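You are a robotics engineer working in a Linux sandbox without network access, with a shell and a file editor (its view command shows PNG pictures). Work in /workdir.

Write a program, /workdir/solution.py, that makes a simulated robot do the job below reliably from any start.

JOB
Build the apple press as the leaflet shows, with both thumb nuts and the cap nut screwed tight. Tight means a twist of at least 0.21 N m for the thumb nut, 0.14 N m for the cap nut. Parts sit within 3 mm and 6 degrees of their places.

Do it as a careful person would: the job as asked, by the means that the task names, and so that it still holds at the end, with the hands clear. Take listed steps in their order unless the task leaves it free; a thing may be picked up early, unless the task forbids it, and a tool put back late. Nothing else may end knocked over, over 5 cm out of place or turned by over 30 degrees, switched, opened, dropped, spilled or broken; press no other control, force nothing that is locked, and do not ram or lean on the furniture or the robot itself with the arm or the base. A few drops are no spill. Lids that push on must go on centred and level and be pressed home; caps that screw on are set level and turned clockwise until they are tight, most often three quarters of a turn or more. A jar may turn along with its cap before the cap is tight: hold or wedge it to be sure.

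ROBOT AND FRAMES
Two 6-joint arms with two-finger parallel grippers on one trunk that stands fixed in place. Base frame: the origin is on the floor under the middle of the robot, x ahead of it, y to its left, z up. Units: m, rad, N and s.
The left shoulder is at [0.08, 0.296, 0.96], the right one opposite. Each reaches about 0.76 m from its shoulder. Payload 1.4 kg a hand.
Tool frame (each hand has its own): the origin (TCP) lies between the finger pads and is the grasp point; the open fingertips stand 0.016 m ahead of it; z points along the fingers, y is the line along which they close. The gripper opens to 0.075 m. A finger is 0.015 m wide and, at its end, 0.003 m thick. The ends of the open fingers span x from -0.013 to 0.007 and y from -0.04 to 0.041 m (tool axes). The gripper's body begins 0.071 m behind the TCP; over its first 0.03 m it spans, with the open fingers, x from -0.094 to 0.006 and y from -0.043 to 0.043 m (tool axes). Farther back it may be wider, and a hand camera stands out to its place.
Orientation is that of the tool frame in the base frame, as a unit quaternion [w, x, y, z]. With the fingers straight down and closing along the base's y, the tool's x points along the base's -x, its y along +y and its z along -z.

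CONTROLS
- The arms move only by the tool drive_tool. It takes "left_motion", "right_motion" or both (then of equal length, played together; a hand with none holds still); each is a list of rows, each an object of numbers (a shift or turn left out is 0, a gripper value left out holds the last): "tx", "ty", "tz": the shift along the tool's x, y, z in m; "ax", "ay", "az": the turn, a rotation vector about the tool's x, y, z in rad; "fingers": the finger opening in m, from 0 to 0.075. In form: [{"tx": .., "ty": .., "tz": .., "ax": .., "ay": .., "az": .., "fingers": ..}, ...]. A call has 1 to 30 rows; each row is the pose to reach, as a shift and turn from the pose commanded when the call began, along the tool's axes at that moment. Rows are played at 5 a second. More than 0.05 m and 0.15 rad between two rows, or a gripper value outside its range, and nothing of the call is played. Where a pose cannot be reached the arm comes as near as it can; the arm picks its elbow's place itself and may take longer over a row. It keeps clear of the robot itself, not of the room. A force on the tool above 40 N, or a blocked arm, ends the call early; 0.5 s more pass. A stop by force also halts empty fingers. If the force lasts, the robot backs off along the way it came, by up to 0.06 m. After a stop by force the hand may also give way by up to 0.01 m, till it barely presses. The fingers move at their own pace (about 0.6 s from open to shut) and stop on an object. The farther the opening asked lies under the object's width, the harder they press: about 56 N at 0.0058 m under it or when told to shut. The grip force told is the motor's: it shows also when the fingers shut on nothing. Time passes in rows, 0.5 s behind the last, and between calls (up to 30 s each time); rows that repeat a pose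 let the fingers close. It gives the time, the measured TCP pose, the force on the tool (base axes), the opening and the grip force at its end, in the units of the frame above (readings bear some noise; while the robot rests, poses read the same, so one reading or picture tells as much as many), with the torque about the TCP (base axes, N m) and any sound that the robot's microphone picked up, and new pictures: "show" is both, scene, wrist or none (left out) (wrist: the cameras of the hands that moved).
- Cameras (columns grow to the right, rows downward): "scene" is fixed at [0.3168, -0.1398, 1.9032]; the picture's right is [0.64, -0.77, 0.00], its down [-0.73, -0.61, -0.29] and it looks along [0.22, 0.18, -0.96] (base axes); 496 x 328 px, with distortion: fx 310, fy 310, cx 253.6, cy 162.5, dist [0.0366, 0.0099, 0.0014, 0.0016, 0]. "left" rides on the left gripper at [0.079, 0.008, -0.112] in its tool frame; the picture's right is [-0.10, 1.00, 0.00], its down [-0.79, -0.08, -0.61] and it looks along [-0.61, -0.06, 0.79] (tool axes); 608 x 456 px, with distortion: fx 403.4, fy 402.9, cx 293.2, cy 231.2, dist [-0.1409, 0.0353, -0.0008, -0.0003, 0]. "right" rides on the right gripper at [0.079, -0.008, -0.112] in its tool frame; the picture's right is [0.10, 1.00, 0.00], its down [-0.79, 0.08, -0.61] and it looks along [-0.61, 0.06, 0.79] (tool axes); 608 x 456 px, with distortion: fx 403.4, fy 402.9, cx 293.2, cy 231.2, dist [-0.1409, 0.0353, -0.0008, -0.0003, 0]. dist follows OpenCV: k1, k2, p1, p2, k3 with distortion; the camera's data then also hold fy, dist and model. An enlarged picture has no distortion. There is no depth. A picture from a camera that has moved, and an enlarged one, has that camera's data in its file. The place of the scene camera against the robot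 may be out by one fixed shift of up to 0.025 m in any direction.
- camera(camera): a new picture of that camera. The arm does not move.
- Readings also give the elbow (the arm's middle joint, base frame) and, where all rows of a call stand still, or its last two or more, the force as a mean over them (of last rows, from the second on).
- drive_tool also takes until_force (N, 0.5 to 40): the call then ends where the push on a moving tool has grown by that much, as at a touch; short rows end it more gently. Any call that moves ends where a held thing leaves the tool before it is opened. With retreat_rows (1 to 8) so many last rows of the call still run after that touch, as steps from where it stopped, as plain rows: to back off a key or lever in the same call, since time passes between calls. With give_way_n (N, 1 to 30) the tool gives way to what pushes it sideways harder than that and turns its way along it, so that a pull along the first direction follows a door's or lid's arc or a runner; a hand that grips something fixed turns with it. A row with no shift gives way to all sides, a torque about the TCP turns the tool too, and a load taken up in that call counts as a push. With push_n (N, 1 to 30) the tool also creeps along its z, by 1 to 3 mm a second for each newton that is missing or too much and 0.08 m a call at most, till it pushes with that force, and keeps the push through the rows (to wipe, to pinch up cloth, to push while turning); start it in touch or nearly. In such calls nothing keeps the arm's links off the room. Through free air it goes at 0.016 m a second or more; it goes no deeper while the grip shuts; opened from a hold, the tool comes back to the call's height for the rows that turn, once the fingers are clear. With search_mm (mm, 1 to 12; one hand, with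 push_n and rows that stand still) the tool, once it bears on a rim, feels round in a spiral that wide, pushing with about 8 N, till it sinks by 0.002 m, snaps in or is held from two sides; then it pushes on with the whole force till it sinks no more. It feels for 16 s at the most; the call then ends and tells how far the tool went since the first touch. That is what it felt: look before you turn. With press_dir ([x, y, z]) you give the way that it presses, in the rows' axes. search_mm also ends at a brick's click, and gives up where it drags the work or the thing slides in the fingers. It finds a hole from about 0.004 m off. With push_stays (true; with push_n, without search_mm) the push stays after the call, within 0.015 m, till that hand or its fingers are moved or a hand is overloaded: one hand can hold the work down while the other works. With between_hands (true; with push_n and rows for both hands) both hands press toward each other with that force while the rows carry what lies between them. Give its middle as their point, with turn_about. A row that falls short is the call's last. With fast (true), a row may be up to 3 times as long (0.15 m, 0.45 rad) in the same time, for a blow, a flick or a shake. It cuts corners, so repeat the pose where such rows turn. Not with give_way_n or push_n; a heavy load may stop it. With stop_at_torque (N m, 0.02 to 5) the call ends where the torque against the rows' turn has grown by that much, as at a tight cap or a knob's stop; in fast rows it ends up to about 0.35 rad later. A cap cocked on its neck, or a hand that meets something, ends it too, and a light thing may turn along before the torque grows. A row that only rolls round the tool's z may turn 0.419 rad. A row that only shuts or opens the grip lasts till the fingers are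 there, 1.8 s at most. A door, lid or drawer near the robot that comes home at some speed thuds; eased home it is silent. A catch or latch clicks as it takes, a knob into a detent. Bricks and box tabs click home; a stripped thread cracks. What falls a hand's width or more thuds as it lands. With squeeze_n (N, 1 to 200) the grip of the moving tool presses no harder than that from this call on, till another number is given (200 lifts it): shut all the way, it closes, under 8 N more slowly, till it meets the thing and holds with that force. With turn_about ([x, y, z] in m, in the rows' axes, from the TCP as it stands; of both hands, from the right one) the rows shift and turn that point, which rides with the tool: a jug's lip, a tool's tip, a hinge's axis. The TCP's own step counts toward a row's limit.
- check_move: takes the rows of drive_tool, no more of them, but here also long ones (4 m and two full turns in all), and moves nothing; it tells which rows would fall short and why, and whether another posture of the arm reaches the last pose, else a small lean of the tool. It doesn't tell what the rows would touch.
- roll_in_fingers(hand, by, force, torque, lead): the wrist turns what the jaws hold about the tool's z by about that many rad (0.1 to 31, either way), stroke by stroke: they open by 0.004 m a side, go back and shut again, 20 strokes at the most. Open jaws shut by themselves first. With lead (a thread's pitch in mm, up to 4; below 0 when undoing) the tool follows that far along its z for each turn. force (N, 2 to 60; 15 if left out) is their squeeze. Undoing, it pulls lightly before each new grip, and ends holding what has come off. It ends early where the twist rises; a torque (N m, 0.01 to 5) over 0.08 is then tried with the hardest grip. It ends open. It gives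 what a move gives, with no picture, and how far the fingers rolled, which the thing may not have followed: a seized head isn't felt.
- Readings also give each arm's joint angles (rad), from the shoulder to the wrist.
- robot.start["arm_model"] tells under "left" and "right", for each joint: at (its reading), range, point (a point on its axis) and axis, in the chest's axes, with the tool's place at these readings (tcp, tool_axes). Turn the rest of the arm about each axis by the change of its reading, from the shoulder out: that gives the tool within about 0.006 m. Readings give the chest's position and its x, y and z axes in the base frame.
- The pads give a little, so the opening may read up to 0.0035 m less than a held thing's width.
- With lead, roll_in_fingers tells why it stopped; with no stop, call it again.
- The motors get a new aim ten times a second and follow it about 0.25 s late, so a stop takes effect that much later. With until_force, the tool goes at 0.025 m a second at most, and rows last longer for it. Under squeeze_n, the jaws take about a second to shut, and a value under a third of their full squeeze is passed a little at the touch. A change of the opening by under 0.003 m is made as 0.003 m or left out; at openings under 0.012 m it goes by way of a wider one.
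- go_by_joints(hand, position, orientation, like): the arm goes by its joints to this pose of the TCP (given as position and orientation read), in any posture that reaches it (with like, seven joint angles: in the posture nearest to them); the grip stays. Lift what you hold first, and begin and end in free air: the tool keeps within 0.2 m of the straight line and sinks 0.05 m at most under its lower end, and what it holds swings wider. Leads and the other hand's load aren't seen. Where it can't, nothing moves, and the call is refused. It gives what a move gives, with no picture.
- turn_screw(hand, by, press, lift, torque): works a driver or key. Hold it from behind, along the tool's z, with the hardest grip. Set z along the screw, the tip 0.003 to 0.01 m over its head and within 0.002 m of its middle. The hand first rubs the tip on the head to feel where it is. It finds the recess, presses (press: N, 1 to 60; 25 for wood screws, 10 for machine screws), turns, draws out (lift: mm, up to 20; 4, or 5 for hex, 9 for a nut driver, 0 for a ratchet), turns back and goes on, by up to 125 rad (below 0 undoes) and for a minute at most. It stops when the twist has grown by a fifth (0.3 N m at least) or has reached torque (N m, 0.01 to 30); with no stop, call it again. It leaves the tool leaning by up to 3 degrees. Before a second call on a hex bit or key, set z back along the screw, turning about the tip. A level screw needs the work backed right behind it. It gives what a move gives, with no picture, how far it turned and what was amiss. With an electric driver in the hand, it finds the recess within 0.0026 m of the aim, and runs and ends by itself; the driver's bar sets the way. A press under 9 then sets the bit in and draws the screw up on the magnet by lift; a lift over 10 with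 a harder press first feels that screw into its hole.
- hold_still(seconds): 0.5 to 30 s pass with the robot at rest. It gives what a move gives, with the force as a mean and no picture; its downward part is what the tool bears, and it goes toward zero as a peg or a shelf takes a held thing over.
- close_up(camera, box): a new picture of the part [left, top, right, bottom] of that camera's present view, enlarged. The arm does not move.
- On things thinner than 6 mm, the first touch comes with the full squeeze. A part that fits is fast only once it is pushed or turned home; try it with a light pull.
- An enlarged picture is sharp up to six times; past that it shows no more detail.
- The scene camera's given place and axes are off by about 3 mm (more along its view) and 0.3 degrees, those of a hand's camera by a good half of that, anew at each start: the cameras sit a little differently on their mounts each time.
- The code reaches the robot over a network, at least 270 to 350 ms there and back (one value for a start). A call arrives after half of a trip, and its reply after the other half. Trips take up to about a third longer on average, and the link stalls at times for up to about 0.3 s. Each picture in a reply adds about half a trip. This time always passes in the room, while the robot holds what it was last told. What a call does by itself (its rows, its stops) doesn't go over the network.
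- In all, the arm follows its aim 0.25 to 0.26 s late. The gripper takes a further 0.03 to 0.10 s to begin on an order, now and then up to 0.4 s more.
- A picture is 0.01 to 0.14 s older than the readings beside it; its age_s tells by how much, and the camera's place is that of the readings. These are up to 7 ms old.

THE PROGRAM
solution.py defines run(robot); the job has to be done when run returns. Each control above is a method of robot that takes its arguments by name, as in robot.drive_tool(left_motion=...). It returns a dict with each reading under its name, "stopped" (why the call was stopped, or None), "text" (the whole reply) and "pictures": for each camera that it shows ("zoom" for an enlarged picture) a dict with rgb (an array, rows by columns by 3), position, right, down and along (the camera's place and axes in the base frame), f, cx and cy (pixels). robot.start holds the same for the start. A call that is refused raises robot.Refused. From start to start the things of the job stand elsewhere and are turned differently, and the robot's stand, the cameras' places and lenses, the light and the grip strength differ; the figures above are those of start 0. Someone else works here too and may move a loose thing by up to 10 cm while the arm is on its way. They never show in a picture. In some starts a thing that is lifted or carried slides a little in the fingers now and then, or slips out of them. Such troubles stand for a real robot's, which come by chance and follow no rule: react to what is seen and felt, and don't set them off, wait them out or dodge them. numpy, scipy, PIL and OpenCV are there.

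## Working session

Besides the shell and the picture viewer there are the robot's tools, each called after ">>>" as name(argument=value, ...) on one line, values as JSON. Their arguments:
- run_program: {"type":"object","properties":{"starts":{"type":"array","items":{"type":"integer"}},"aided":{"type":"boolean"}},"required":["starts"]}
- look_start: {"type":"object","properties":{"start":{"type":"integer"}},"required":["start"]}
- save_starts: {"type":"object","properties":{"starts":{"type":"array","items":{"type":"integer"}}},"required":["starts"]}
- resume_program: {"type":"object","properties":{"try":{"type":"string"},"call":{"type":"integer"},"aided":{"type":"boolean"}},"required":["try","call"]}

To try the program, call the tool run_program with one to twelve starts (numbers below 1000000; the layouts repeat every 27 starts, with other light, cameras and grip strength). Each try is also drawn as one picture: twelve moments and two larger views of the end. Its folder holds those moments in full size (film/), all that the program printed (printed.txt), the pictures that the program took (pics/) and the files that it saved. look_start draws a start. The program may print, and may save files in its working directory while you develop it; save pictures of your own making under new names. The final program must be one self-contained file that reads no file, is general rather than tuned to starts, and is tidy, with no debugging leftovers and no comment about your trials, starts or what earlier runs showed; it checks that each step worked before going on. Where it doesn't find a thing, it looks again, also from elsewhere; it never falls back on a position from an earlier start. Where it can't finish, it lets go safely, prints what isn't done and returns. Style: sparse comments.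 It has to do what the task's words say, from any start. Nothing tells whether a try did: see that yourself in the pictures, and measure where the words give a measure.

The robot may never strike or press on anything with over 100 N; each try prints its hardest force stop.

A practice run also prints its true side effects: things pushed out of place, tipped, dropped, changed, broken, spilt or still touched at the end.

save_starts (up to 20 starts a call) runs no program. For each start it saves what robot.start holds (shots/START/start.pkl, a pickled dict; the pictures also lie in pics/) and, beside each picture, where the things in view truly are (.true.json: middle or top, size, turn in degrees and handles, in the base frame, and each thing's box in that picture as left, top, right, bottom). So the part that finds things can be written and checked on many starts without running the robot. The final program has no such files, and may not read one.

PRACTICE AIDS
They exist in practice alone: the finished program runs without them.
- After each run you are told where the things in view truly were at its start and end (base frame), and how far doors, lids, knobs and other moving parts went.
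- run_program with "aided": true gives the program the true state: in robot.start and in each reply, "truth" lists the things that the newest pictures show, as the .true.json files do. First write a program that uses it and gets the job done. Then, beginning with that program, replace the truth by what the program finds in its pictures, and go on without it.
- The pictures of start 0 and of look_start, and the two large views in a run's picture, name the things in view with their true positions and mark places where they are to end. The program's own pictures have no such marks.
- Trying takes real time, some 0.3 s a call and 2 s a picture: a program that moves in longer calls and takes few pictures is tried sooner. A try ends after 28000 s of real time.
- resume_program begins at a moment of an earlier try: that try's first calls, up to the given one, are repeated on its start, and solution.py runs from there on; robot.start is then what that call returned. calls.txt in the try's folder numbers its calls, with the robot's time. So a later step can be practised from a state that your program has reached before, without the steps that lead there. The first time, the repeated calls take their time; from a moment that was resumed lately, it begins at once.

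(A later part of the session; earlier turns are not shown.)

```bash
cd /workdir && ls && wc -l src/*.py dev/*.py && cat build.sh && cat src/a_math.py src/b_shapes.py
```

```text
build.sh
dev
pics
runs
shots
solution.py
src
start0
tmp
  108 src/a_math.py
  154 src/b_shapes.py
  133 src/c_parts.py
  163 src/d_vision.py
  116 src/e_world.py
  318 src/f_arm.py
   45 src/g_see.py
   60 src/h_find.py
   50 dev/base.py
   79 dev/dv.py
  135 dev/geo.py
   45 dev/kin.py
   48 dev/off.py
   77 dev/parts.py
   55 dev/wrap.py
 1586 total
#!/bin/bash
# build.sh [extra files]: development build; build.sh final: the program alone
cd /workdir
if [ "$1" = final ]; then cat src/*.py | grep -v '# dev$' > solution.py; else (echo "__name__='sol'"; cat src/*.py "$@" dev/wrap.py) > solution.py; fi
python -c "import ast;ast.parse(open('/workdir/solution.py').read())"
"""Builds the apple press.

Every part is measured by fitting an edge model to the pictures. One Kalman filter
holds the poses of the parts together with the calibration of the arms and cameras.
"""
import cv2
import numpy as np
from scipy.spatial import ConvexHull

MM = 0.001
DEG = np.pi / 180
TABLE = 0.74
UP = np.array([0.0, 0.0, 1.0])
DOWN = np.diag([-1.0, 1.0, -1.0])


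class Setback(Exception):
    """A step did not work out and may be tried again."""


# ---------------------------------------------------------------- geometry

def turn(v):
    return cv2.Rodrigues(np.array(v, float))[0]


def unturn(R):
    return cv2.Rodrigues(np.ascontiguousarray(R))[0].ravel()


def pose(R=np.eye(3), p=(0, 0, 0)):
    T = np.eye(4)
    T[:3, :3], T[:3, 3] = R, p
    return T


def flat(x=0.0, y=0.0, z=0.0, yaw=0.0):
    return pose(turn([0, 0, yaw]), (x, y, z))


def leaning(p, heading, pitch):
    """A tool pose whose fingers lean from straight down toward the heading."""
    return pose(turn([0, 0, heading]) @ turn([0, -pitch, 0]) @ DOWN, p)


def moved(T, by):
    return pose(T[:3, :3], T[:3, 3] + by)


def inv(T):
    return pose(T[:3, :3].T, -T[:3, :3].T @ T[:3, 3])


def exp(x):
    return pose(turn(x[3:]), x[:3])


def log(T):
    return np.r_[T[:3, 3], unturn(T[:3, :3])]


def between(A, B, t):
    R = turn(t * unturn(B[:3, :3] @ A[:3, :3].T)) @ A[:3, :3]
    return pose(R, A[:3, 3] + t * (B[:3, 3] - A[:3, 3]))


def adjoint(T):
    R, A = T[:3, :3], np.zeros((6, 6))
    A[:3, :3] = A[3:, 3:] = R
    A[:3, 3:] = np.cross(T[:3, 3], R.T).T
    return A


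def apply(T, P):
    return P @ T[:3, :3].T + T[:3, 3]


def norm(v):
    return np.linalg.norm(v, axis=-1)


def yaw_of(T):
    return np.arctan2(T[1, 0], T[0, 0])


def tilt_of(T):
    return np.arccos(np.clip(T[2, 2], -1, 1))


def wrap(a, period=2 * np.pi):
    return (a + period / 2) % period - period / 2


def from_quaternion(q):
    w, v = q[0], np.array(q[1:], float)
    return turn(2 * np.arctan2(norm(v), w) * v / max(norm(v), 1e-12))


def to_quaternion(R):
    v = unturn(R)
    return [float(c) for c in np.r_[np.cos(norm(v) / 2), v * np.sinc(norm(v) / (2 * np.pi)) / 2]]


def spread(xy, z, tilt, yaw):
    """Covariance of a pose from its deviations in mm and degrees."""
    return np.diag(np.r_[np.broadcast_to(xy, 2) * MM, z * MM, np.broadcast_to(tilt, 2) * DEG, yaw * DEG] ** 2)


# ---------------------------------------------------------------- shapes

def ngon(r, n=12, x=0.0, y=0.0, phase=0.0):
    a = phase + np.arange(n) * 2 * np.pi / n
    return np.c_[x + r * np.cos(a), y + r * np.sin(a)]


def octagon(half):
    return ngon(half / np.cos(np.pi / 8), 8, phase=np.pi / 8)


def rect(hx, hy, x=0.0, y=0.0):
    return np.array([[x + hx, y + hy], [x - hx, y + hy], [x - hx, y - hy], [x + hx, y - hy]], float)


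def level(outline, z):
    return np.c_[outline, np.full(len(outline), z)]


def turned(outline, a):
    return outline @ turn([0, 0, a])[:2, :2].T


class Shape:
    """The edges and convex solids of a thing, given in mm and kept in m."""

    def __init__(self):
        self.lines, self.circles, self.cones, self.tori, self.hulls = [], [], [], [], []

    def edge(self, a, b):
        self.lines.append(np.array([a, b], float) * MM)

    def loop(self, outline, z):
        P = level(outline, z)
        for a, b in zip(P, np.roll(P, -1, 0)):
            self.edge(a, b)

    def circle(self, r, z, x=0.0, y=0.0):
        self.circles.append(np.array([x, y, z, r]) * MM)

    def solid(self, *corners):
        self.hulls.append(np.vstack(corners) * MM)

    def prism(self, outline, z0, z1, top=None, ends=(0, 1), ribs=True):
        top = outline if top is None else top
        self.solid(level(outline, z0), level(top, z1))
        for end in ends:
            self.loop((outline, top)[end], (z0, z1)[end])
        if ribs:
            for a, b in zip(level(outline, z0), level(top, z1)):
                self.edge(a, b)

    def cylinder(self, r, z0, z1, x=0.0, y=0.0, ends=(0, 1), solid=True):
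        self.cones.append(np.array([x, y, z0, z1, r]) * MM)
        if solid:
            self.solid(level(ngon(r, 16, x, y), z0), level(ngon(r, 16, x, y), z1))
        for end in ends:
            self.circle(r, (z0, z1)[end], x, y)

    def tube(self, outer, inner, z0, z1, skip=()):
        for k in range(len(outer)):
            if k not in skip:
                piece = np.array([outer[k - 1], outer[k], inner[k], inner[k - 1]])
                self.solid(level(piece, z0), level(piece, z1))

    def done(self):
        self.lines = np.array(self.lines).reshape(-1, 2, 3)
        self.circles = np.array(self.circles).reshape(-1, 4)
        hulls = [ConvexHull(H) for H in self.hulls]
        faces = [np.unique(np.round(H.equations, 7), axis=0) for H in hulls]
        self.faces = np.array([np.resize(F, (max(map(len, faces)), 4)) for F in faces])
        self.low = np.array([H.min(0) for H in self.hulls])
        self.high = np.array([H.max(0) for H in self.hulls])
        self.corners = np.vstack(self.hulls)
        self.centre = (self.low.min(0) + self.high.max(0)) / 2
        self.radius = norm(self.corners - self.centre).max()
        self._triangles = np.vstack([H.points[H.simplices] for H in hulls])
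        self._skins = {}
        return self

    def skin(self, step):
        """Points spread over the surface."""
        if step not in self._skins:
            points = []
            for a, b, c in self._triangles:
                n = int(max(norm(b - a), norm(c - a), norm(c - b)) / (0.7 * step)) + 1
                i, j = np.triu_indices(n + 1)
                points.append(a + np.outer(i, b - a) / n + np.outer(j - i, c - a) / n)
            P = np.vstack([self.corners] + points)
            keep = np.unique(np.round(P / step).astype(int) @ [1, 1 << 10, 1 << 20], return_index=True)[1]
            self._skins[step] = np.vstack([np.unique(self.corners, axis=0), P[keep[keep >= len(self.corners)]]])
        return self._skins[step]

    def outline(self, eye, step):
        """Points and directions along every edge and silhouette."""
        lines = [self.lines]
        for x, y, z0, z1, r in self.cones:
            d = np.hypot(eye[0] - x, eye[1] - y)
            if d > r:
                for side in (-1, 1):
                    a = np.arctan2(eye[1] - y, eye[0] - x) + side * np.arccos(r / d)
                    lines.append([[[x + r * np.cos(a), y + r * np.sin(a), z] for z in (z0, z1)]])
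        lines = np.vstack(lines)
        along = lines[:, 1] - lines[:, 0]
        i, t = self._divide(norm(along), step)
        P, D = [lines[i, 0] + t[:, None] * along[i]], [along[i] / norm(along[i])[:, None]]
        i, t = self._divide(2 * np.pi * self.circles[:, 3], step)
        out = np.c_[np.cos(2 * np.pi * t), np.sin(2 * np.pi * t), 0 * t]
        P.append(self.circles[i, :3] + self.circles[i, 3:] * out)
        D.append(np.cross(UP, out))
        for R, r, z in self.tori:
            out = level(ngon(1, int(2 * np.pi * R / step) + 1), 0)
            core = R * out + z * UP
            across, height = ((eye - core) * out).sum(1), eye[2] - z
            for side in (-1, 1):
                b = np.arctan2(height, across) + side * np.arccos(np.minimum(r / np.hypot(height, across), 1))
                P.append(core + r * (np.cos(b)[:, None] * out + np.sin(b)[:, None] * UP))
                D.append(np.cross(UP, out))
        return np.vstack(P), np.vstack(D)

    @staticmethod
    def _divide(lengths, step):
        n = (lengths / step + 0.7).astype(int)
        i = np.repeat(np.arange(len(n)), n)
        return i, (np.arange(len(i)) - (np.cumsum(n) - n)[i] + 0.5) / n[i]

    def hides(self, P, eye, grow=-0.3 * MM):
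        """Which of the points lie behind this shape, seen from the eye."""
        V = eye - P
        C = (self.low + self.high) / 2 - eye
        nearest = np.clip(-(V @ C.T) / (V * V).sum(1)[:, None], 0, 1)
        gap = (C * C).sum(1) + 2 * nearest * (V @ C.T) + nearest ** 2 * (V * V).sum(1)[:, None]
        i, k = np.nonzero(gap < (norm(self.high - self.low) / 2 + abs(grow)) ** 2)
        F = self.faces[k]
        a = np.einsum('nfc,nc->nf', F[..., :3], P[i]) + F[..., 3] - grow
        b = np.einsum('nfc,nc->nf', F[..., :3], V[i])
        b[np.abs(b) < 1e-9] = 1e-9
        enter = np.where(b < 0, -a / b, 0).max(1, initial=0)
        leave = np.where(b > 0, -a / b, 1).min(1, initial=1)
        hidden = np.zeros(len(P), bool)
        hidden[i[enter < leave]] = True
        return hidden

    def distance(self, P, radii, cap):
        """The least distance of the spheres from this shape, up to the cap."""
        near = norm(np.maximum(np.maximum(self.low.min(0) - P, P - self.high.max(0)), 0)) < cap + radii
        P, radii = P[near], radii[near]
        box = norm(np.maximum(np.maximum(self.low - P[:, None], P[:, None] - self.high), 0))
        i, k = np.nonzero(box < cap + radii[:, None])
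        F = self.faces[k]
        d = (np.einsum('nfc,nc->nf', F[..., :3], P[i]) + F[..., 3]).max(1, initial=-1)
        return (np.where(d > 0, np.maximum(d, box[i, k]), d) - radii[i]).min(initial=cap)
```

```bash
cd /workdir && cat src/c_parts.py src/d_vision.py
```

```text
def stand_shape(floor=39.7, rim=53.3, under=33, R=84.2, boss=45.7, boss_z=57.2, top=43.1, top_z=61, post=99.1,
                post_r=8, shoulder=185, stud=4.85, tip=212, spout=112.2, ear_x=113.9, ear_z=47.4):
    s = Shape()
    s.cylinder(R, under, rim, solid=False)
    s.solid(level(ngon(R, 16), under), level(ngon(R, 16), floor))
    s.tube(ngon(R, 24), ngon(R - 2.7, 24), floor, rim, skip=(18, 19))
    s.prism(octagon(boss), floor, boss_z)
    s.prism(octagon(boss), boss_z, top_z, octagon(top), ends=(1,), ribs=False)
    for r, n in ((0, 1), (10.5, 6), (21, 12), (31.5, 18)):
        for x, y in ngon(r, n):
            s.circle(1.85, top_z, x, y)
    for side in (-1, 1):
        s.cylinder(post_r, ear_z, shoulder, side * post, ends=(1,))
        s.cylinder(stud, shoulder, tip - 1.5, side * post, ends=())
        s.circle(stud - 1.2, tip, side * post)
        s.prism(rect((ear_x - R) / 2, 15.5, side * (ear_x + R) / 2), 33.6, ear_z)
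    s.prism(rect(13, (spout - R) / 2, 0, -(spout + R) / 2), under, 47, ends=(0,))
    for k in range(4):
        leg = np.array([[80, -8.4, 31], [116, -8.4, 4], [116, 8.4, 4], [80, 8.4, 31]])
        leg = apply(flat(yaw=(k + 0.5) * np.pi / 2), leg)
        for i in range(3):
            s.edge(leg[i], leg[i + 1])
        s.solid(leg, leg - [0, 0, 4])
    return s.done()


def ring_shape(out=67.5, inn=46.9, h=20, wall=2.5, pw=18.3):
    s = Shape()
    s.tube(octagon(out), octagon(inn), 0, h)
    for half in (out, inn):
        s.loop(octagon(half), 0)
        s.loop(octagon(half), h)
    for k in range(8):
        s.loop(turned(rect((out - inn) / 2 - wall, pw, (out + inn) / 2), k * np.pi / 4), h)
    return s.done()


def stave_shape(t=7, w=17.5, sh=96, tt=3.5, ch=107, ct=1.8, cw=15.5, h=110):
    s = Shape()
    s.prism(rect(t, w), 0, sh)
    s.prism(rect(tt, w), sh, ch, ends=(1,))
    s.prism(rect(tt, w), ch, h, rect(ct, cw), ends=(1,), ribs=False)
    return s.done()


def hoop_shape(out=64, inn=61.2, h=25.6):
    s = Shape()
    s.tube(octagon(out), octagon(inn), 0, h)
    for half in (out, inn):
        s.loop(octagon(half), 0)
        s.loop(octagon(half), h)
    return s.done()


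def plate_shape(R=47, h=13, stem=12.5, cr=11.5, top=69):
    s = Shape()
    s.cylinder(R, 0, h)
    s.cylinder(stem, h, top - 1, ends=())
    s.circle(cr, top)
    return s.done()


def beam_shape(L=115, w=14.6, h=17.5, hole=99.1, hr=6, hub=20, hub0=-0.5, hub1=19.5, sr=8, s0=-35, s1=48, sq=5,
               sq1=61, st=4, top=72):
    s = Shape()
    s.prism(rect(L, w), 0, h)
    for side in (-1, 1):
        s.circle(hr, h, side * hole)
    s.cylinder(hub, hub0, hub1)
    s.cylinder(sr, s0, s1, ends=())
    s.prism(rect(sq, sq), s1, sq1, ends=(1,))
    s.cylinder(st, sq1, top - 1, ends=())
    s.circle(st - 1.2, top)
    return s.done()


def wheel_shape(R=47.8, r=5.6, z=7, hub=15.5, h=14, sq=5.4, sw=4.1):
    s = Shape()
    s.tori.append((R * MM, r * MM, z * MM))
    s.tube(ngon(R + 0.75 * r, 16), ngon(R - 0.65 * r, 16), z - 0.65 * r, z + 0.65 * r)
    s.cylinder(hub, 0, h - 1)
    s.loop(rect(sq, sq), h)
    for k in range(4):
        spoke = turned(rect((R - r - hub) / 2 - 1, sw, (R - r + hub) / 2), k * np.pi / 2)
        s.edge(*level(spoke[:2], z))
        s.edge(*level(spoke[2:], z))
        s.solid(level(spoke, z - 1), level(spoke, z + 0.2))
    return s.done()


def nut_shape(R=14.3, z0=5, z1=16, top=13.4, h=17, hole=5.1):
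    s = Shape()
    s.cylinder(R, z0, z1, ends=(0,))
    s.circle(top, h)
    s.circle(hole, h)
    return s.done()


def cap_shape(R=13.3, z0=4, z1=15, r2=11, z2=18):
    s = Shape()
    s.cylinder(R, z0, z1)
    s.cylinder(r2, z1, z2, ends=(1,))
    return s.done()


def rack_shape(L=100, w=62, h=10, ox=12, oy=23, top=26):
    s = Shape()
    s.prism(rect(L, w), 0, h)
    for x, y in SLOTS / MM:
        s.prism(rect(ox, oy, x, y), h, top, ends=(1,), ribs=False)
    return s.done()


def hand_shape(opening):
    s = Shape()
    for side in (-1, 1):
        def finger(*P):
            return (np.array(P, float) + [0, opening / 2, 0]) * [1, side, 1]
        tip, heel, tip_back = (7.4, -0.8, 11.4), (-4.4, -0.8, 11.4), (7.4, 2.1, 11.4)
        knee, root, root_back = (8.2, 6.3, -15.4), (8.6, 1.6, -48), (8.6, 19.6, -48)
        for a, b in ((tip, root), (tip_back, knee), (knee, root_back), (heel, (-39.9, 1, -27)), (tip, heel)):
            s.edge(*finger(a, b))
        waist = (knee, (8.2, 1, -15.4), (-29, 0, -15.4), (-29, 4.3, -15.4))
        s.solid(finger(tip, heel, tip_back, (-4.4, 2.1, 11.4), *waist))
        s.solid(finger(root, root_back, (-60, 1, -48), (-60, 19.6, -48), *waist))
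        s.solid(finger(*level(rect(51.5, 10.5, -42.5, 10.5), -48), *level(rect(51.5, 13, -42.5, 13), -66)))
    s.solid(level(rect(51, 45, -43), -58), level(rect(51, 45, -43), -85))
    return s.done()


SLOTS = np.array([[x, y] for y in (-35, 35) for x in (-75, -25, 25, 75)]) * MM


# ---------------------------------------------------------------- pictures

def camera_pose(picture):
    u, _, v = np.linalg.svd(np.c_[picture['right'], picture['down'], picture['along']])
    return pose(u @ v, picture['position'])


def edge_maps(image):
    """Edge strength for each of eight directions, less the clutter around it."""
    gx, gy = cv2.Sobel(image, -1, 1, 0, scale=1 / 8), cv2.Sobel(image, -1, 0, 1, scale=1 / 8)
    add = np.ones((1, 3), np.float32)
    xx, xy, yy = (cv2.transform(g, add) for g in (gx * gx, gx * gy, gy * gy))
    total = xx + yy + 1e-6
    strength, c2, s2 = total / (total + 25), (xx - yy) / total, 2 * xy / total
    maps = []
    for a in np.arange(8) * np.pi / 4:
        share = (1 + float(np.cos(a)) * c2 + float(np.sin(a)) * s2) / 2
        share *= share
        e = cv2.GaussianBlur(strength * share * share, (0, 0), 0.8)
        maps.append(e - 0.7 * cv2.blur(e, (11, 11)))
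    return np.array(maps)


def direction_bins(normals):
    return np.round(np.arctan2(normals[:, 1], normals[:, 0]) / (np.pi / 8)).astype(int) % 8


class Lens:
    def __init__(self, picture):
        self.size = np.array(picture['rgb'].shape[1::-1])
        self.f = np.array([picture['f'], picture.get('fy', picture['f'])])
        self.c = np.array([picture['cx'], picture['cy']]) - 0.5
        self.dist = np.array(picture.get('dist', np.zeros(5)), float)

    def pixels(self, C):
        z = np.maximum(C[..., 2], 1e-3)
        x, y = C[..., 0] / z, C[..., 1] / z
        k1, k2, p1, p2, k3 = self.dist
        r2 = np.minimum(x * x + y * y, 1.5)
        g = 1 + r2 * (k1 + r2 * (k2 + r2 * k3))
        return np.stack([x * g + 2 * p1 * x * y + p2 * (r2 + 2 * x * x),
                         y * g + p1 * (r2 + 2 * y * y) + 2 * p2 * x * y], -1) * self.f + self.c

    def inside(self, uv, border=3):
        return ((uv > border) & (uv < self.size - 1 - border)).all(-1)


class View(Lens):
    """A picture, and what stood between its camera and the work when it was taken."""

    def __init__(self, picture, camera):
        super().__init__(picture)
        self.camera, self.rgb = camera, picture['rgb']
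        self.image = cv2.GaussianBlur(np.sqrt(self.rgb.astype(np.float32) + 4) * 16, (0, 0), 0.7)
        self._maps = {}

    def maps(self, shrink):
        if shrink not in self._maps:
            image = self.image
            if shrink > 1:
                image = cv2.resize(cv2.GaussianBlur(image, (0, 0), 0.4 * shrink), None, fx=1 / shrink, fy=1 / shrink)
            self._maps[shrink] = edge_maps(image)
        return self._maps[shrink]

    def peaks(self, uv, normals, reach):
        """Places and strengths of the edges that cross each normal."""
        steps = np.arange(-reach - 2, reach + 3)
        profile = 0
        for side in (-1.5, 0, 1.5):
            at = (uv + side * normals[:, ::-1] * [-1, 1])[:, None] + normals[:, None] * steps[:, None]
            at = at.astype(np.float32)
            profile += cv2.remap(self.image, at[..., 0], at[..., 1], cv2.INTER_LINEAR,
                                 borderMode=cv2.BORDER_REPLICATE) / 3
        slope = norm(profile[:, 2:] - profile[:, :-2]) / 2
        a, b, c = slope[:, :-2], slope[:, 1:-1], slope[:, 2:]
        top = (b > a) & (b >= c) & (b > 1.2)
        place = steps[2:-2] + np.where(top, 0.5 * (a - c) / np.minimum(a - 2 * b + c, -1e-6), 0)
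        return place, np.where(top, b * b / (b * b + 16), 0)


class Match:
    """Fits a shape to a view, from a pose T in the camera's frame with covariance S."""

    def __init__(self, view, shape, T, S, screens):
        self.view, self.shape, self.screens = view, shape, screens
        self.prior, self.T, self.S = T, T, S
        self.quality, self.count, self.surprise = 0.0, 0, 0.0
        self.information = None

    def sample(self, spacing):
        eye = inv(self.T)[:3, 3]
        self.scale = self.view.f[0] / norm(eye - self.shape.centre)
        P, D = self.shape.outline(eye, spacing / self.scale)
        C = apply(self.T, P)
        keep = np.flatnonzero(self.view.inside(self.view.pixels(C)) & (C[:, 2] > 0.02))
        keep = keep[::len(keep) // 900 + 1]
        keep = keep[~self.shape.hides(P[keep], eye)]
        keep = keep[~self.screens(C[keep])]
        self.P, self.D, self.count = P[keep], D[keep], len(keep)
        return self.count >= 12

    def linearise(self):
        """Pixels, their normals, and how the pixels move with the pose."""
        C, R = apply(self.T, self.P), self.T[:3, :3]
        uv = self.view.pixels(C)
        G = np.stack([self.view.pixels(C + 1e-5 * axis) - uv for axis in R.T], -1) / 1e-5
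        along = np.einsum('nuc,nc->nu', G, self.D)
        normals = along[:, ::-1] * [1, -1] / (norm(along)[:, None] + 1e-9)
        return uv, normals, np.concatenate([G, np.cross(self.P[:, None], G)], -1)

    def search(self):
        """Beam search through the likely poses, from coarse edge maps to fine ones."""
        rng = np.random.default_rng(0)
        root = np.linalg.cholesky(self.S + 1e-14 * np.eye(6))
        J = self.linearise()[2].reshape(-1, 6) @ root
        _, blur, axes = np.linalg.svd(J / np.sqrt(self.count), full_matrices=False)
        if blur[0] < 1.5:
            return True
        root = root @ axes.T
        shrink = int(2 ** np.clip(np.floor(np.log2(blur[0] / 3)), 0, 3))
        beam = best = np.zeros(6)
        width = np.full(6, 1.4)
        for shrink in [s for s in (8, 4, 2, 1) for _ in range(2) if s <= shrink]:
            pick = slice(None, None, self.count // 200 + 1)
            uv, normals, J = (a[pick] for a in self.linearise())
            beam = np.atleast_2d(beam)
            trials = beam[np.arange(2500) % len(beam)] + width * (blur > 0.4) * rng.standard_normal((2500, 6))
            trials[:len(beam)] = beam
            maps = self.view.maps(shrink)
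            shifts = ((trials - best) @ root.T).astype(np.float32)
            x, y = (np.clip((uv[:, k] + 0.5 + shifts @ J[:, k].T.astype(np.float32)) / shrink, 0,
                            maps.shape[2 - k] - 1).astype(int) for k in (0, 1))
            score = maps[direction_bins(normals), y, x].mean(1) - 0.002 * (trials ** 2).sum(1)
            beam = trials[np.argsort(-score)[:25]]
            best, width = beam[0], np.minimum(0.9 * shrink / np.maximum(blur, 1e-6), 0.7)
            self.T = self.prior @ exp(root @ best)
        return self.sample(5)

    def run(self):
        if not self.sample(5) or not self.search():
            return self
        stiffness = np.linalg.inv(self.S + 1e-14 * np.eye(6))
        for width in (2.0, 1.4, 1.0, 0.8):
            uv, normals, J = self.linearise()
            J = np.einsum('nu,nuc->nc', normals, J)
            place, strength = self.view.peaks(uv, normals, int(3 * width + 1))
            strength *= self.view.inside(uv)[:, None]
            # Errors along one edge go together, so many points count as few.
            noise = (0.3 ** 2 + (0.12 * MM * self.scale) ** 2) * max(self.count / 25, 1)
            offset, step = log(inv(self.prior) @ self.T), np.zeros(6)
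            for _ in range(6):
                w = strength * np.exp(-0.5 * ((place - (J @ step)[:, None]) / width) ** 2)
                total = w.sum(1)
                target, weight = (w * place).sum(1) / (total + 1e-9), total / (total + 0.15)
                self.information = (J.T * weight) @ J / noise
                step = np.linalg.solve(self.information + stiffness,
                                       J.T @ (weight * target) / noise - stiffness @ offset)
            self.T = self.T @ exp(step)
        offset = log(inv(self.prior) @ self.T)
        self.quality, self.surprise = weight.mean(), np.sqrt(offset @ stiffness @ offset)
        return self
```

```bash
cd /workdir && cat src/e_world.py src/f_arm.py
```

```text
# ---------------------------------------------------------------- the estimate

class Frame:
    """A pose on its parent (or in the room) whose error is part of the filter."""

    def __init__(self, world, parent, T, S):
        self.world, self.parent, self.rel = world, parent, T
        self.states = world.add(self, S)

    @property
    def T(self):
        return self.parent.T @ self.rel if self.parent else self.rel

    def jacobian(self):
        J = np.zeros((6, len(self.world.P)))
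        if self.parent:
            J = adjoint(inv(self.rel)) @ self.parent.jacobian()
        J[:, self.states] += np.eye(6)
        return J

    def correct(self, dx):
        self.rel = self.rel @ exp(dx)

    def loosen(self, S):
        self.world.P[self.states, self.states] += S

    def put(self, parent, T, S):
        """Forgets the pose and starts from a new one."""
        self.parent, self.rel = parent, T
        self.world.P[self.states] = self.world.P[:, self.states] = 0
        self.loosen(S)

    def attach(self, parent):
        """Keeps the pose, but from now on rides on another parent."""
        rel = inv(parent.T) @ self.T if parent else self.T
        J, P = self.jacobian(), self.world.P
        if parent:
            J -= adjoint(inv(rel)) @ parent.jacobian()
        P[self.states] = J @ P
        P[:, self.states] = P @ J.T
        self.parent, self.rel = parent, rel

    def relative(self, base):
        """The pose in another frame, and its Jacobian."""
        T = inv(base.T) @ self.T
        return T, self.jacobian() - adjoint(inv(T)) @ base.jacobian()


class Body(Frame):
    def __init__(self, world, name, shape, parent, T, S):
        super().__init__(world, parent, T, S)
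        self.name, self.shape = name, shape


class World:
    def __init__(self):
        self.P, self.frames = np.zeros((0, 0)), []
        self.bodies, self.arms = [], []

    def add(self, frame, S):
        n = len(self.P)
        self.P = np.pad(self.P, (0, len(S)))
        self.P[n:, n:] = S
        self.frames.append(frame)
        return slice(n, len(self.P))

    def correct(self, dx):
        for frame in self.frames:
            frame.correct(dx[frame.states])

    def screens(self, camera, body):
        """A test for points, in the camera's frame, that something other than the body hides."""
        eye = inv(camera.T)
        solids = [(b.shape, inv(eye @ b.T)) for b in self.bodies + [arm.hand for arm in self.arms] if b is not body]
        balls = [arm.balls() for arm in self.arms if arm.camera is not camera]
        centres, radii = apply(eye, np.vstack([b[0] for b in balls])), np.concatenate([b[1] for b in balls])

        def blocked(C, centres, radii):
            t = np.clip(C @ centres.T / (C * C).sum(1)[:, None], 0, 1)
            return norm(t[..., None] * C[:, None] - centres) < radii

        def test(C):
            hidden = blocked(C, centres, radii).any(1)
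            for shape, T in solids:
                near = blocked(C, apply(inv(T), shape.centre)[None], shape.radius)[:, 0]
                i = np.flatnonzero(near & ~hidden)
                if len(i):
                    hidden[i] = shape.hides(apply(T, C[i]), T[:3, 3], 0.2 * MM)
            return hidden
        return test

    def match(self, view, body):
        T, A = body.relative(view.camera)
        return Match(view, body.shape, T, A @ self.P @ A.T, self.screens(view.camera, body)).run()

    def accept(self, match, body):
        """Iterated Kalman update with the pose that the match has found."""
        camera, dx = match.view.camera, np.zeros(len(self.P))
        for _ in range(3 if norm(log(inv(match.prior) @ match.T)[3:]) > 0.5 * DEG else 1):
            T, A = body.relative(camera)
            PA = self.P @ A.T
            S = A @ PA + 1e-14 * np.eye(6)
            new = PA @ np.linalg.solve(S, log(inv(T) @ match.T) + A @ dx)
            self.correct(new - dx)
            dx = new
        self.P -= PA @ np.linalg.solve(np.eye(6) + match.information @ S, match.information) @ PA.T
        self.P = (self.P + self.P.T) / 2

    def observe(self, view, body, least=0.5):
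        match = self.match(view, body)
        match.good = match.quality > least and match.surprise < 6
        if match.good:
            self.accept(match, body)
        return match


# ---------------------------------------------------------------- the arms

JOINTS = [0, 1, 3, 4, 5, 6]
STIFFNESS = np.array([80, 80, 80, 20, 10, 10.0])
FRICTION = np.array([6, 20, 12.5, 15, 10, 9.5]) * 1e-3
BACKLASH = np.array([3.8, 1.4, 0.4, 0.3, 1.2, 1.2]) * 1e-3
WANDER = np.array([0.8, 0.8, 0.8, 1.0, 1.0, 1.0]) * 1e-3
STRAIGHT_ELBOW = 0.24
OPEN = 75 * MM
HANDS = {}


def hand(opening):
    key = int(round(opening / MM))
    if key not in HANDS:
        HANDS[key] = hand_shape(key)
    return HANDS[key]


class Linkage:
    """Closed-form kinematics; links in the arm's plane are complex numbers."""

    def __init__(self, model, chest):
        q, self.range = np.array(model['at'])[JOINTS], np.array(model['range'])[JOINTS]
        self.range[2, 0] = STRAIGHT_ELBOW + 0.1
        points = np.array(model['point'])[JOINTS] + chest
        self.foot, plane = points[0], turn([0, 0, -q[0]])
        points, axis = (points - self.foot) @ plane, np.array(model['axis'])[JOINTS[4]] @ plane
        points[4] += axis * ((points[5] - points[4]) @ axis)
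        c = points[:, 0] + 1j * points[:, 2]
        self.shoulder, self.links = c[1], np.diff(c[1:5]) * np.exp(1j * np.cumsum(q[1:4]))
        self.start = pose(np.array(model['tool_axes']).T, np.array(model['tcp']) + chest)
        self.tool = (self.start[:3, 3] - self.foot - plane @ (points[4] * [1, 0, 1])) @ self.start[:3, :3]

    def forward(self, q):
        """The tool's pose from the foot, and each joint's point and axis."""
        plane, pitch = turn([0, 0, -q[0]]), np.cumsum(q[1:4])
        c = np.cumsum(np.r_[0, self.shoulder, self.links * np.exp(-1j * pitch), 0])
        points = np.c_[c.real, np.zeros(6), c.imag] @ plane.T
        R = plane @ turn([0, pitch[2] - np.pi, 0]) @ turn([q[4] - np.pi / 2, 0, 0])
        axes = np.array([-UP, plane[:, 1], plane[:, 1], plane[:, 1], R[:, 0], R[:, 2]])
        R = R @ turn([0, 0, q[5]]) @ DOWN
        return pose(R, points[5] + R @ self.tool), points, axes

    def inverse(self, T):
        """Joint angles for a pose from the foot, and by how far it is out of reach."""
        wrist = T[:3, 3] - T[:3, :3] @ self.tool
        heading = np.arctan2(wrist[1], wrist[0])
        M = turn([0, 0, -heading]) @ T[:3, :3] @ DOWN
        pitch = np.pi + np.arctan2(M[0, 2], M[2, 2])
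        upper, fore, neck = self.links
        span = np.hypot(wrist[0], wrist[1]) + 1j * wrist[2] - neck * np.exp(-1j * pitch) - self.shoulder
        bend = np.arccos(np.clip((abs(span) ** 2 - abs(upper) ** 2 - abs(fore) ** 2) / (2 * abs(upper * fore)), -1, 1))
        elbow = bend + np.angle(fore / upper)
        shoulder = np.angle((upper + fore * np.exp(-1j * elbow)) / span)
        q = [-heading, shoulder, elbow, pitch - shoulder - elbow, np.arccos(np.clip(M[1, 2], -1, 1)),
             np.arctan2(M[1, 0], M[1, 1])]
        return np.array(q), max(abs(span) - abs(upper) - abs(fore), 0)


class Arm(Frame):
    """An arm's calibration, and moves that allow for its friction, play and softness."""

    def __init__(self, world, robot, side):
        start = robot.start
        self.world, self.robot, self.side, self.parent = world, robot, side, None
        self.sign = 1 if side == 'left' else -1
        self.linkage = Linkage(start['arm_model'][side], np.array(start['chest position']))
        self.offsets, self.wander = np.zeros(6), np.zeros(6)
        self.base, self.end = pose(p=self.linkage.foot), pose()
        sd = np.r_[[0.025, 0.035, 0.035, 0.035, 0.025, 0.03], WANDER, [4 * MM] * 3, [0.01] * 3, [3 * MM] * 3, [0.02] * 3]
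        self.states = world.add(self, np.diag(sd ** 2))
        picture = start['pictures'][side]
        self.mount = inv(self.linkage.start) @ camera_pose(picture)
        self.camera = Frame(world, self, self.mount, spread(1.7, 1.7, 0.25, 0.25))
        self.camera.name, self.camera.lens = side, Lens(picture)
        self.hand = Body(world, side + ' hand', hand(OPEN), self, pose(), np.zeros((6, 6)))
        self.q, self.play, self.drive = None, np.zeros(6), np.zeros(6)
        self.friction, self.bias = FRICTION.copy(), np.zeros(6)
        self.doubt = np.array([np.diag([(0.25 * f) ** 2, (0.3 * f) ** 2]) for f in FRICTION])
        self.held = None
        self.take_readings(start)
        self.command = self.q.copy()
        world.arms.append(self)

    # -- where it is

    @property
    def angles(self):
        return self.q - BACKLASH * self.play

    @property
    def T(self):
        return self.place(self.angles)

    def place(self, q):
        return self.base @ self.linkage.forward(q + self.offsets + self.wander)[0] @ self.end

    def solve(self, T):
        """Joint angles for a true pose, and how much room they leave to the limits."""
        q, short = self.linkage.inverse(inv(self.base) @ T @ inv(self.end))
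        q = q - self.offsets - self.wander
        room = min((q - self.linkage.range[:, 0]).min(), (self.linkage.range[:, 1] - q).min())
        return q, min(room, -10 * short) if short else room

    def jacobian(self):
        T, points, axes = self.linkage.forward(self.angles + self.offsets + self.wander)
        T = T @ self.end
        joints = np.c_[np.cross(axes, T[:3, 3] - points) @ T[:3, :3], axes @ T[:3, :3]].T
        J = np.zeros((6, len(self.world.P)))
        J[:, self.states] = np.c_[joints, joints, adjoint(inv(T)), np.eye(6)]
        return J

    def correct(self, dx):
        self.offsets, self.wander = self.offsets + dx[:6], self.wander + dx[6:12]
        self.base, self.end = self.base @ exp(dx[12:18]), self.end @ exp(dx[18:])

    def forget(self, share):
        """Part of the small error that the calibration cannot explain is drawn anew."""
        i, keep, P = slice(self.states.start + 6, self.states.start + 12), np.sqrt(1 - share), self.world.P
        self.wander = self.wander * keep
        P[i] *= keep
        P[:, i] *= keep
        P[i, i] += share * np.diag(WANDER ** 2)

    def balls(self, q=None):
        """Spheres that cover the arm behind the gripper's body."""
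        T, points, _ = self.linkage.forward((self.angles if q is None else q) + self.offsets)
        wrist = apply(T @ self.end, np.array([[-44, 0, -100], [-44, 0, -135], [82, 0, -118], [50, 0, -112]]) * MM)
        links = np.vstack([np.linspace(points[k], points[k + 1], 5)[1:] for k in (1, 2)])
        centres = np.vstack([wrist, links, points[4], points[4] + 0.04 * (T[:3, :3] @ [-1, 0, 0])])
        return apply(self.base, centres), np.r_[32, 32, 18, 8, [42] * 8, 38, 34] * MM

    def take_pose(self, T):
        q = self.linkage.inverse(moved(T, -self.linkage.foot))[0]
        if self.q is not None:
            self.play = np.clip(self.play + (q - self.q) / BACKLASH, -1, 1)
        self.q = q

    def take_readings(self, reply):
        self.take_pose(pose(from_quaternion(reply[self.side + '_orientation']), reply[self.side + '_position']))
        self.width = reply[self.side + '_grip_width']
        self.hand.shape = hand(self.width)

    # -- moving

    def give(self, q, force, point, torque=(0, 0, 0)):
        """How far the joints must be led for the hand to exert a force at a point of the tool."""
        T, points, axes = self.linkage.forward(q + self.offsets)
        return (np.cross(axes, apply(T, point) - points) @ force + axes @ np.array(torque, float)) / STIFFNESS

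    def follow(self, path, fingers=None, lead=None, hold=2, free=True, **options):
        """Plays joint angles row by row; lead is added to press on something."""
        last, run, commands = self.angles, np.zeros(6), []
        for k, q in enumerate(path):
            step, last = q - last, q
            self.drive = np.clip(self.drive + step / 0.0015, -1, 1)
            run = np.where(run * step < 0, 0, run) + step
            command = q + (BACKLASH + self.friction) * self.drive + self.bias
            if self.held:
                command += self.give(q, 9.81 * self.held.mass * UP, apply(self.held.rel, self.held.shape.centre))
            commands.append(command if lead is None else command + lead[k])
        travel = np.abs(np.diff([self.angles] + list(path), axis=0)).sum()
        reply = self.send(commands + commands[-1:] * hold, fingers, options)
        sure = np.abs(run) > 0.015
        self.forget(1 - np.exp(-travel / 0.5) * 0.85)
        if free and not reply['stopped']:
            self.play = np.where(sure, self.drive, self.play)
            self.learn(sure, path[-1] - self.angles, travel)
        return reply

    def learn(self, sure, miss, travel):
        """Tracks each joint's friction and sag from how far it fell short."""
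        for j in range(6):
            P, h = self.doubt[j], np.array([self.drive[j], 1.0])
            P += np.diag([0.01, 0.03]) ** 2 * FRICTION[j] ** 2 * (1 + 4 * travel)
            if sure[j] and abs(miss[j]) < 2 * FRICTION[j]:
                gain = P @ h / (h @ P @ h + (0.001 + 0.15 * FRICTION[j]) ** 2)
                self.friction[j] += gain[0] * miss[j]
                self.bias[j] += gain[1] * miss[j]
                P -= np.outer(gain, h @ P)

    def send(self, commands, fingers, options):
        rows, low, high = [], *self.linkage.range.T
        for q in commands:
            last, q = rows[-1] if rows else self.command, np.clip(q, low - 0.02, high)
            step = log(inv(self.linkage.forward(last)[0]) @ self.linkage.forward(q)[0])
            n = int(max(norm(step[:3]) / 0.047, norm(step[3:]) / 0.14)) + 1
            rows += list(np.linspace(last, q, n + 1)[1:])
        for i in range(0, len(rows), 30):
            origin = inv(self.linkage.forward(self.command)[0])
            motion = [dict(zip(('tx', 'ty', 'tz', 'ax', 'ay', 'az'),
                               map(float, log(origin @ self.linkage.forward(q)[0])))) for q in rows[i:i + 30]]
            for row, opening in zip(motion, [] if fingers is None else np.broadcast_to(fingers, len(rows))[i:]):
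                row['fingers'] = float(opening)
            reply = self.robot.drive_tool(**{self.side + '_motion': motion}, **options)
            self.command = rows[i:i + 30][-1]
            self.take_readings(reply)
            if reply['stopped']:
                self.command = self.q.copy()
                break
        return reply

    def timed(self, waypoints, speed=1.0):
        """Rows along the waypoints, with rounded corners and a soft start and stop."""
        def cost(Q):
            T = [self.linkage.forward(q)[0] for q in Q]
            steps = np.array([log(inv(A) @ B) for A, B in zip(T, T[1:])])
            return np.max([norm(steps[:, :3]) / 0.04, norm(steps[:, 3:]) / 0.12,
                           np.abs(np.diff(Q, axis=0)).max(1) / 0.15], 0) + 1e-6

        def resample(Q, at):
            along = np.r_[0, np.cumsum(cost(Q))]
            return np.array([np.interp(at(along[-1]), along, column) for column in Q.T]).T

        def profile(length):
            n = int(np.ceil(min(length / speed + 2.5, np.sqrt(10 * length / speed) + 9 * (length > 2.5 * speed))))
            k = np.arange(n) + 0.5
            v = np.minimum(np.minimum(k, n - k) / 2.5, 1)
            return length * np.cumsum(v) / v.sum()

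        Q = resample(np.array(waypoints), lambda length: np.linspace(0, length, int(2 * length) + 6))
        for _ in range(3):
            Q[1:-1] = (Q[:-2] + 2 * Q[1:-1] + Q[2:]) / 4
        return resample(Q, profile)

    def line(self, goal, speed=0.4):
        n = int(norm(goal[:3, 3] - self.T[:3, 3]) / 0.01) + 2
        solved = [self.solve(between(self.T, goal, t)) for t in np.linspace(0, 1, n)]
        if min(room for _, room in solved[1:]) < -0.02:
            raise Setback('out of reach')
        return self.timed([q for q, _ in solved], speed)

    def glide(self, goal, speed=0.4, **options):
        return self.follow(self.line(goal, speed), **options)

    def grip(self, opening, rows=4, **options):
        return self.send([self.command] * rows, opening, options)

    # -- keeping clear

    def clearance(self, q, opening=None, ignore=(), cap=0.03, held=None):
        """The least gap between this arm, with what it holds, and everything else."""
        T, shape = self.place(q), self.hand.shape if opening is None else hand(opening)
        centres, radii = self.balls(q)
        P = [apply(T, shape.skin(7 * MM))]
        if held is None and self.held:
            held = self.held.shape, self.held.rel
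        if held:
            P.append(apply(T @ held[1], held[0].skin(9 * MM)))
        P = np.vstack(P)
        P, sizes = np.vstack([P, centres]), np.r_[np.zeros(len(P)), radii]
        gap = min(cap, (P[:, 2] - sizes).min() - self.world.floor)
        low, high = (P - sizes[:, None]).min(0), (P + sizes[:, None]).max(0)
        other = self.other
        for body in self.world.bodies + [other.hand]:
            if body is not self.held and body not in ignore:
                B = body.T
                middle = apply(B, body.shape.centre)
                extra = 0.025 if body is other.hand or body is other.held else 0
                if norm(np.clip(middle, low, high) - middle) < body.shape.radius + cap + extra:
                    near = norm(P - middle) < body.shape.radius + cap + extra + sizes
                    gap = min(gap, body.shape.distance(apply(inv(B), P[near]), sizes[near] + extra, cap))
        centres, radii = other.balls()
        P, sizes = np.vstack([P[:-14:6], P[-14:]]), np.r_[sizes[:-14:6], sizes[-14:]]
        return min(gap, (norm(P[:, None] - centres) - sizes[:, None] - radii).min() - 0.03)

    @property
    def other(self):
        return self.world.arms[self.world.arms[0] is self]

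    def raised(self, q, height, back=0.0):
        """The same hand higher up, drawn in as far as the reach demands."""
        T = self.place(q)
        inward = (self.linkage.foot - T[:3, 3]) * [1, 1, 0]
        for pull in back + np.arange(0, 0.2, 0.02):
            new, room = self.solve(moved(T, height * UP + pull * inward / norm(inward)))
            if room > 0.02:
                return new
        return q - [0, 2 * height, 0, 0, 0, 0]

    def route(self, goal, opening=None, margin=0.018):
        start = self.angles
        ends = [(self.place(q), max(self.clearance(q, opening), -0.004) - 0.003) for q in (start, goal)]
        z = np.array([T[2, 3] for T, _ in ends])

        def free(path):
            Q = np.vstack([start, path])
            Q = np.vstack([Q[1:-1], (Q[1:] + Q[:-1]) / 2])
            for q in Q[np.random.default_rng(0).permutation(len(Q))]:
                p = self.place(q)[:3, 3]
                need = min([margin] + [gap + 0.12 * max(norm(p - T[:3, 3]) - 0.03, 0) for T, gap in ends])
                if self.clearance(q, opening, cap=margin + MM) < need:
                    return False
            return True

        plans = [[start, goal]]
        for back in (0, 0.06, 0.14):
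            for extra in (0, 0.03, 0.06, 0.1, 0.15, 0.2):
                heights = z.max() + extra - z
                plans.append([start, self.raised(start, heights[0], back), self.raised(goal, heights[1], back), goal])
                if back:
                    plans.append([start, self.raised(start, heights[0])] + plans[-1][1:3]
                                 + [self.raised(goal, heights[1]), goal])
        plans.sort(key=lambda plan: np.abs(np.diff(plan, axis=0)).max(1).sum())
        for plan in plans:
            path = self.timed(plan)
            if free(path):
                return path
        raise Setback('no free way')

    def travel(self, goal, fingers=None):
        q, room = self.solve(goal)
        if room < 0:
            raise Setback('out of reach')
        return self.follow(self.route(q, max(fingers or 0, self.width)), fingers)
```

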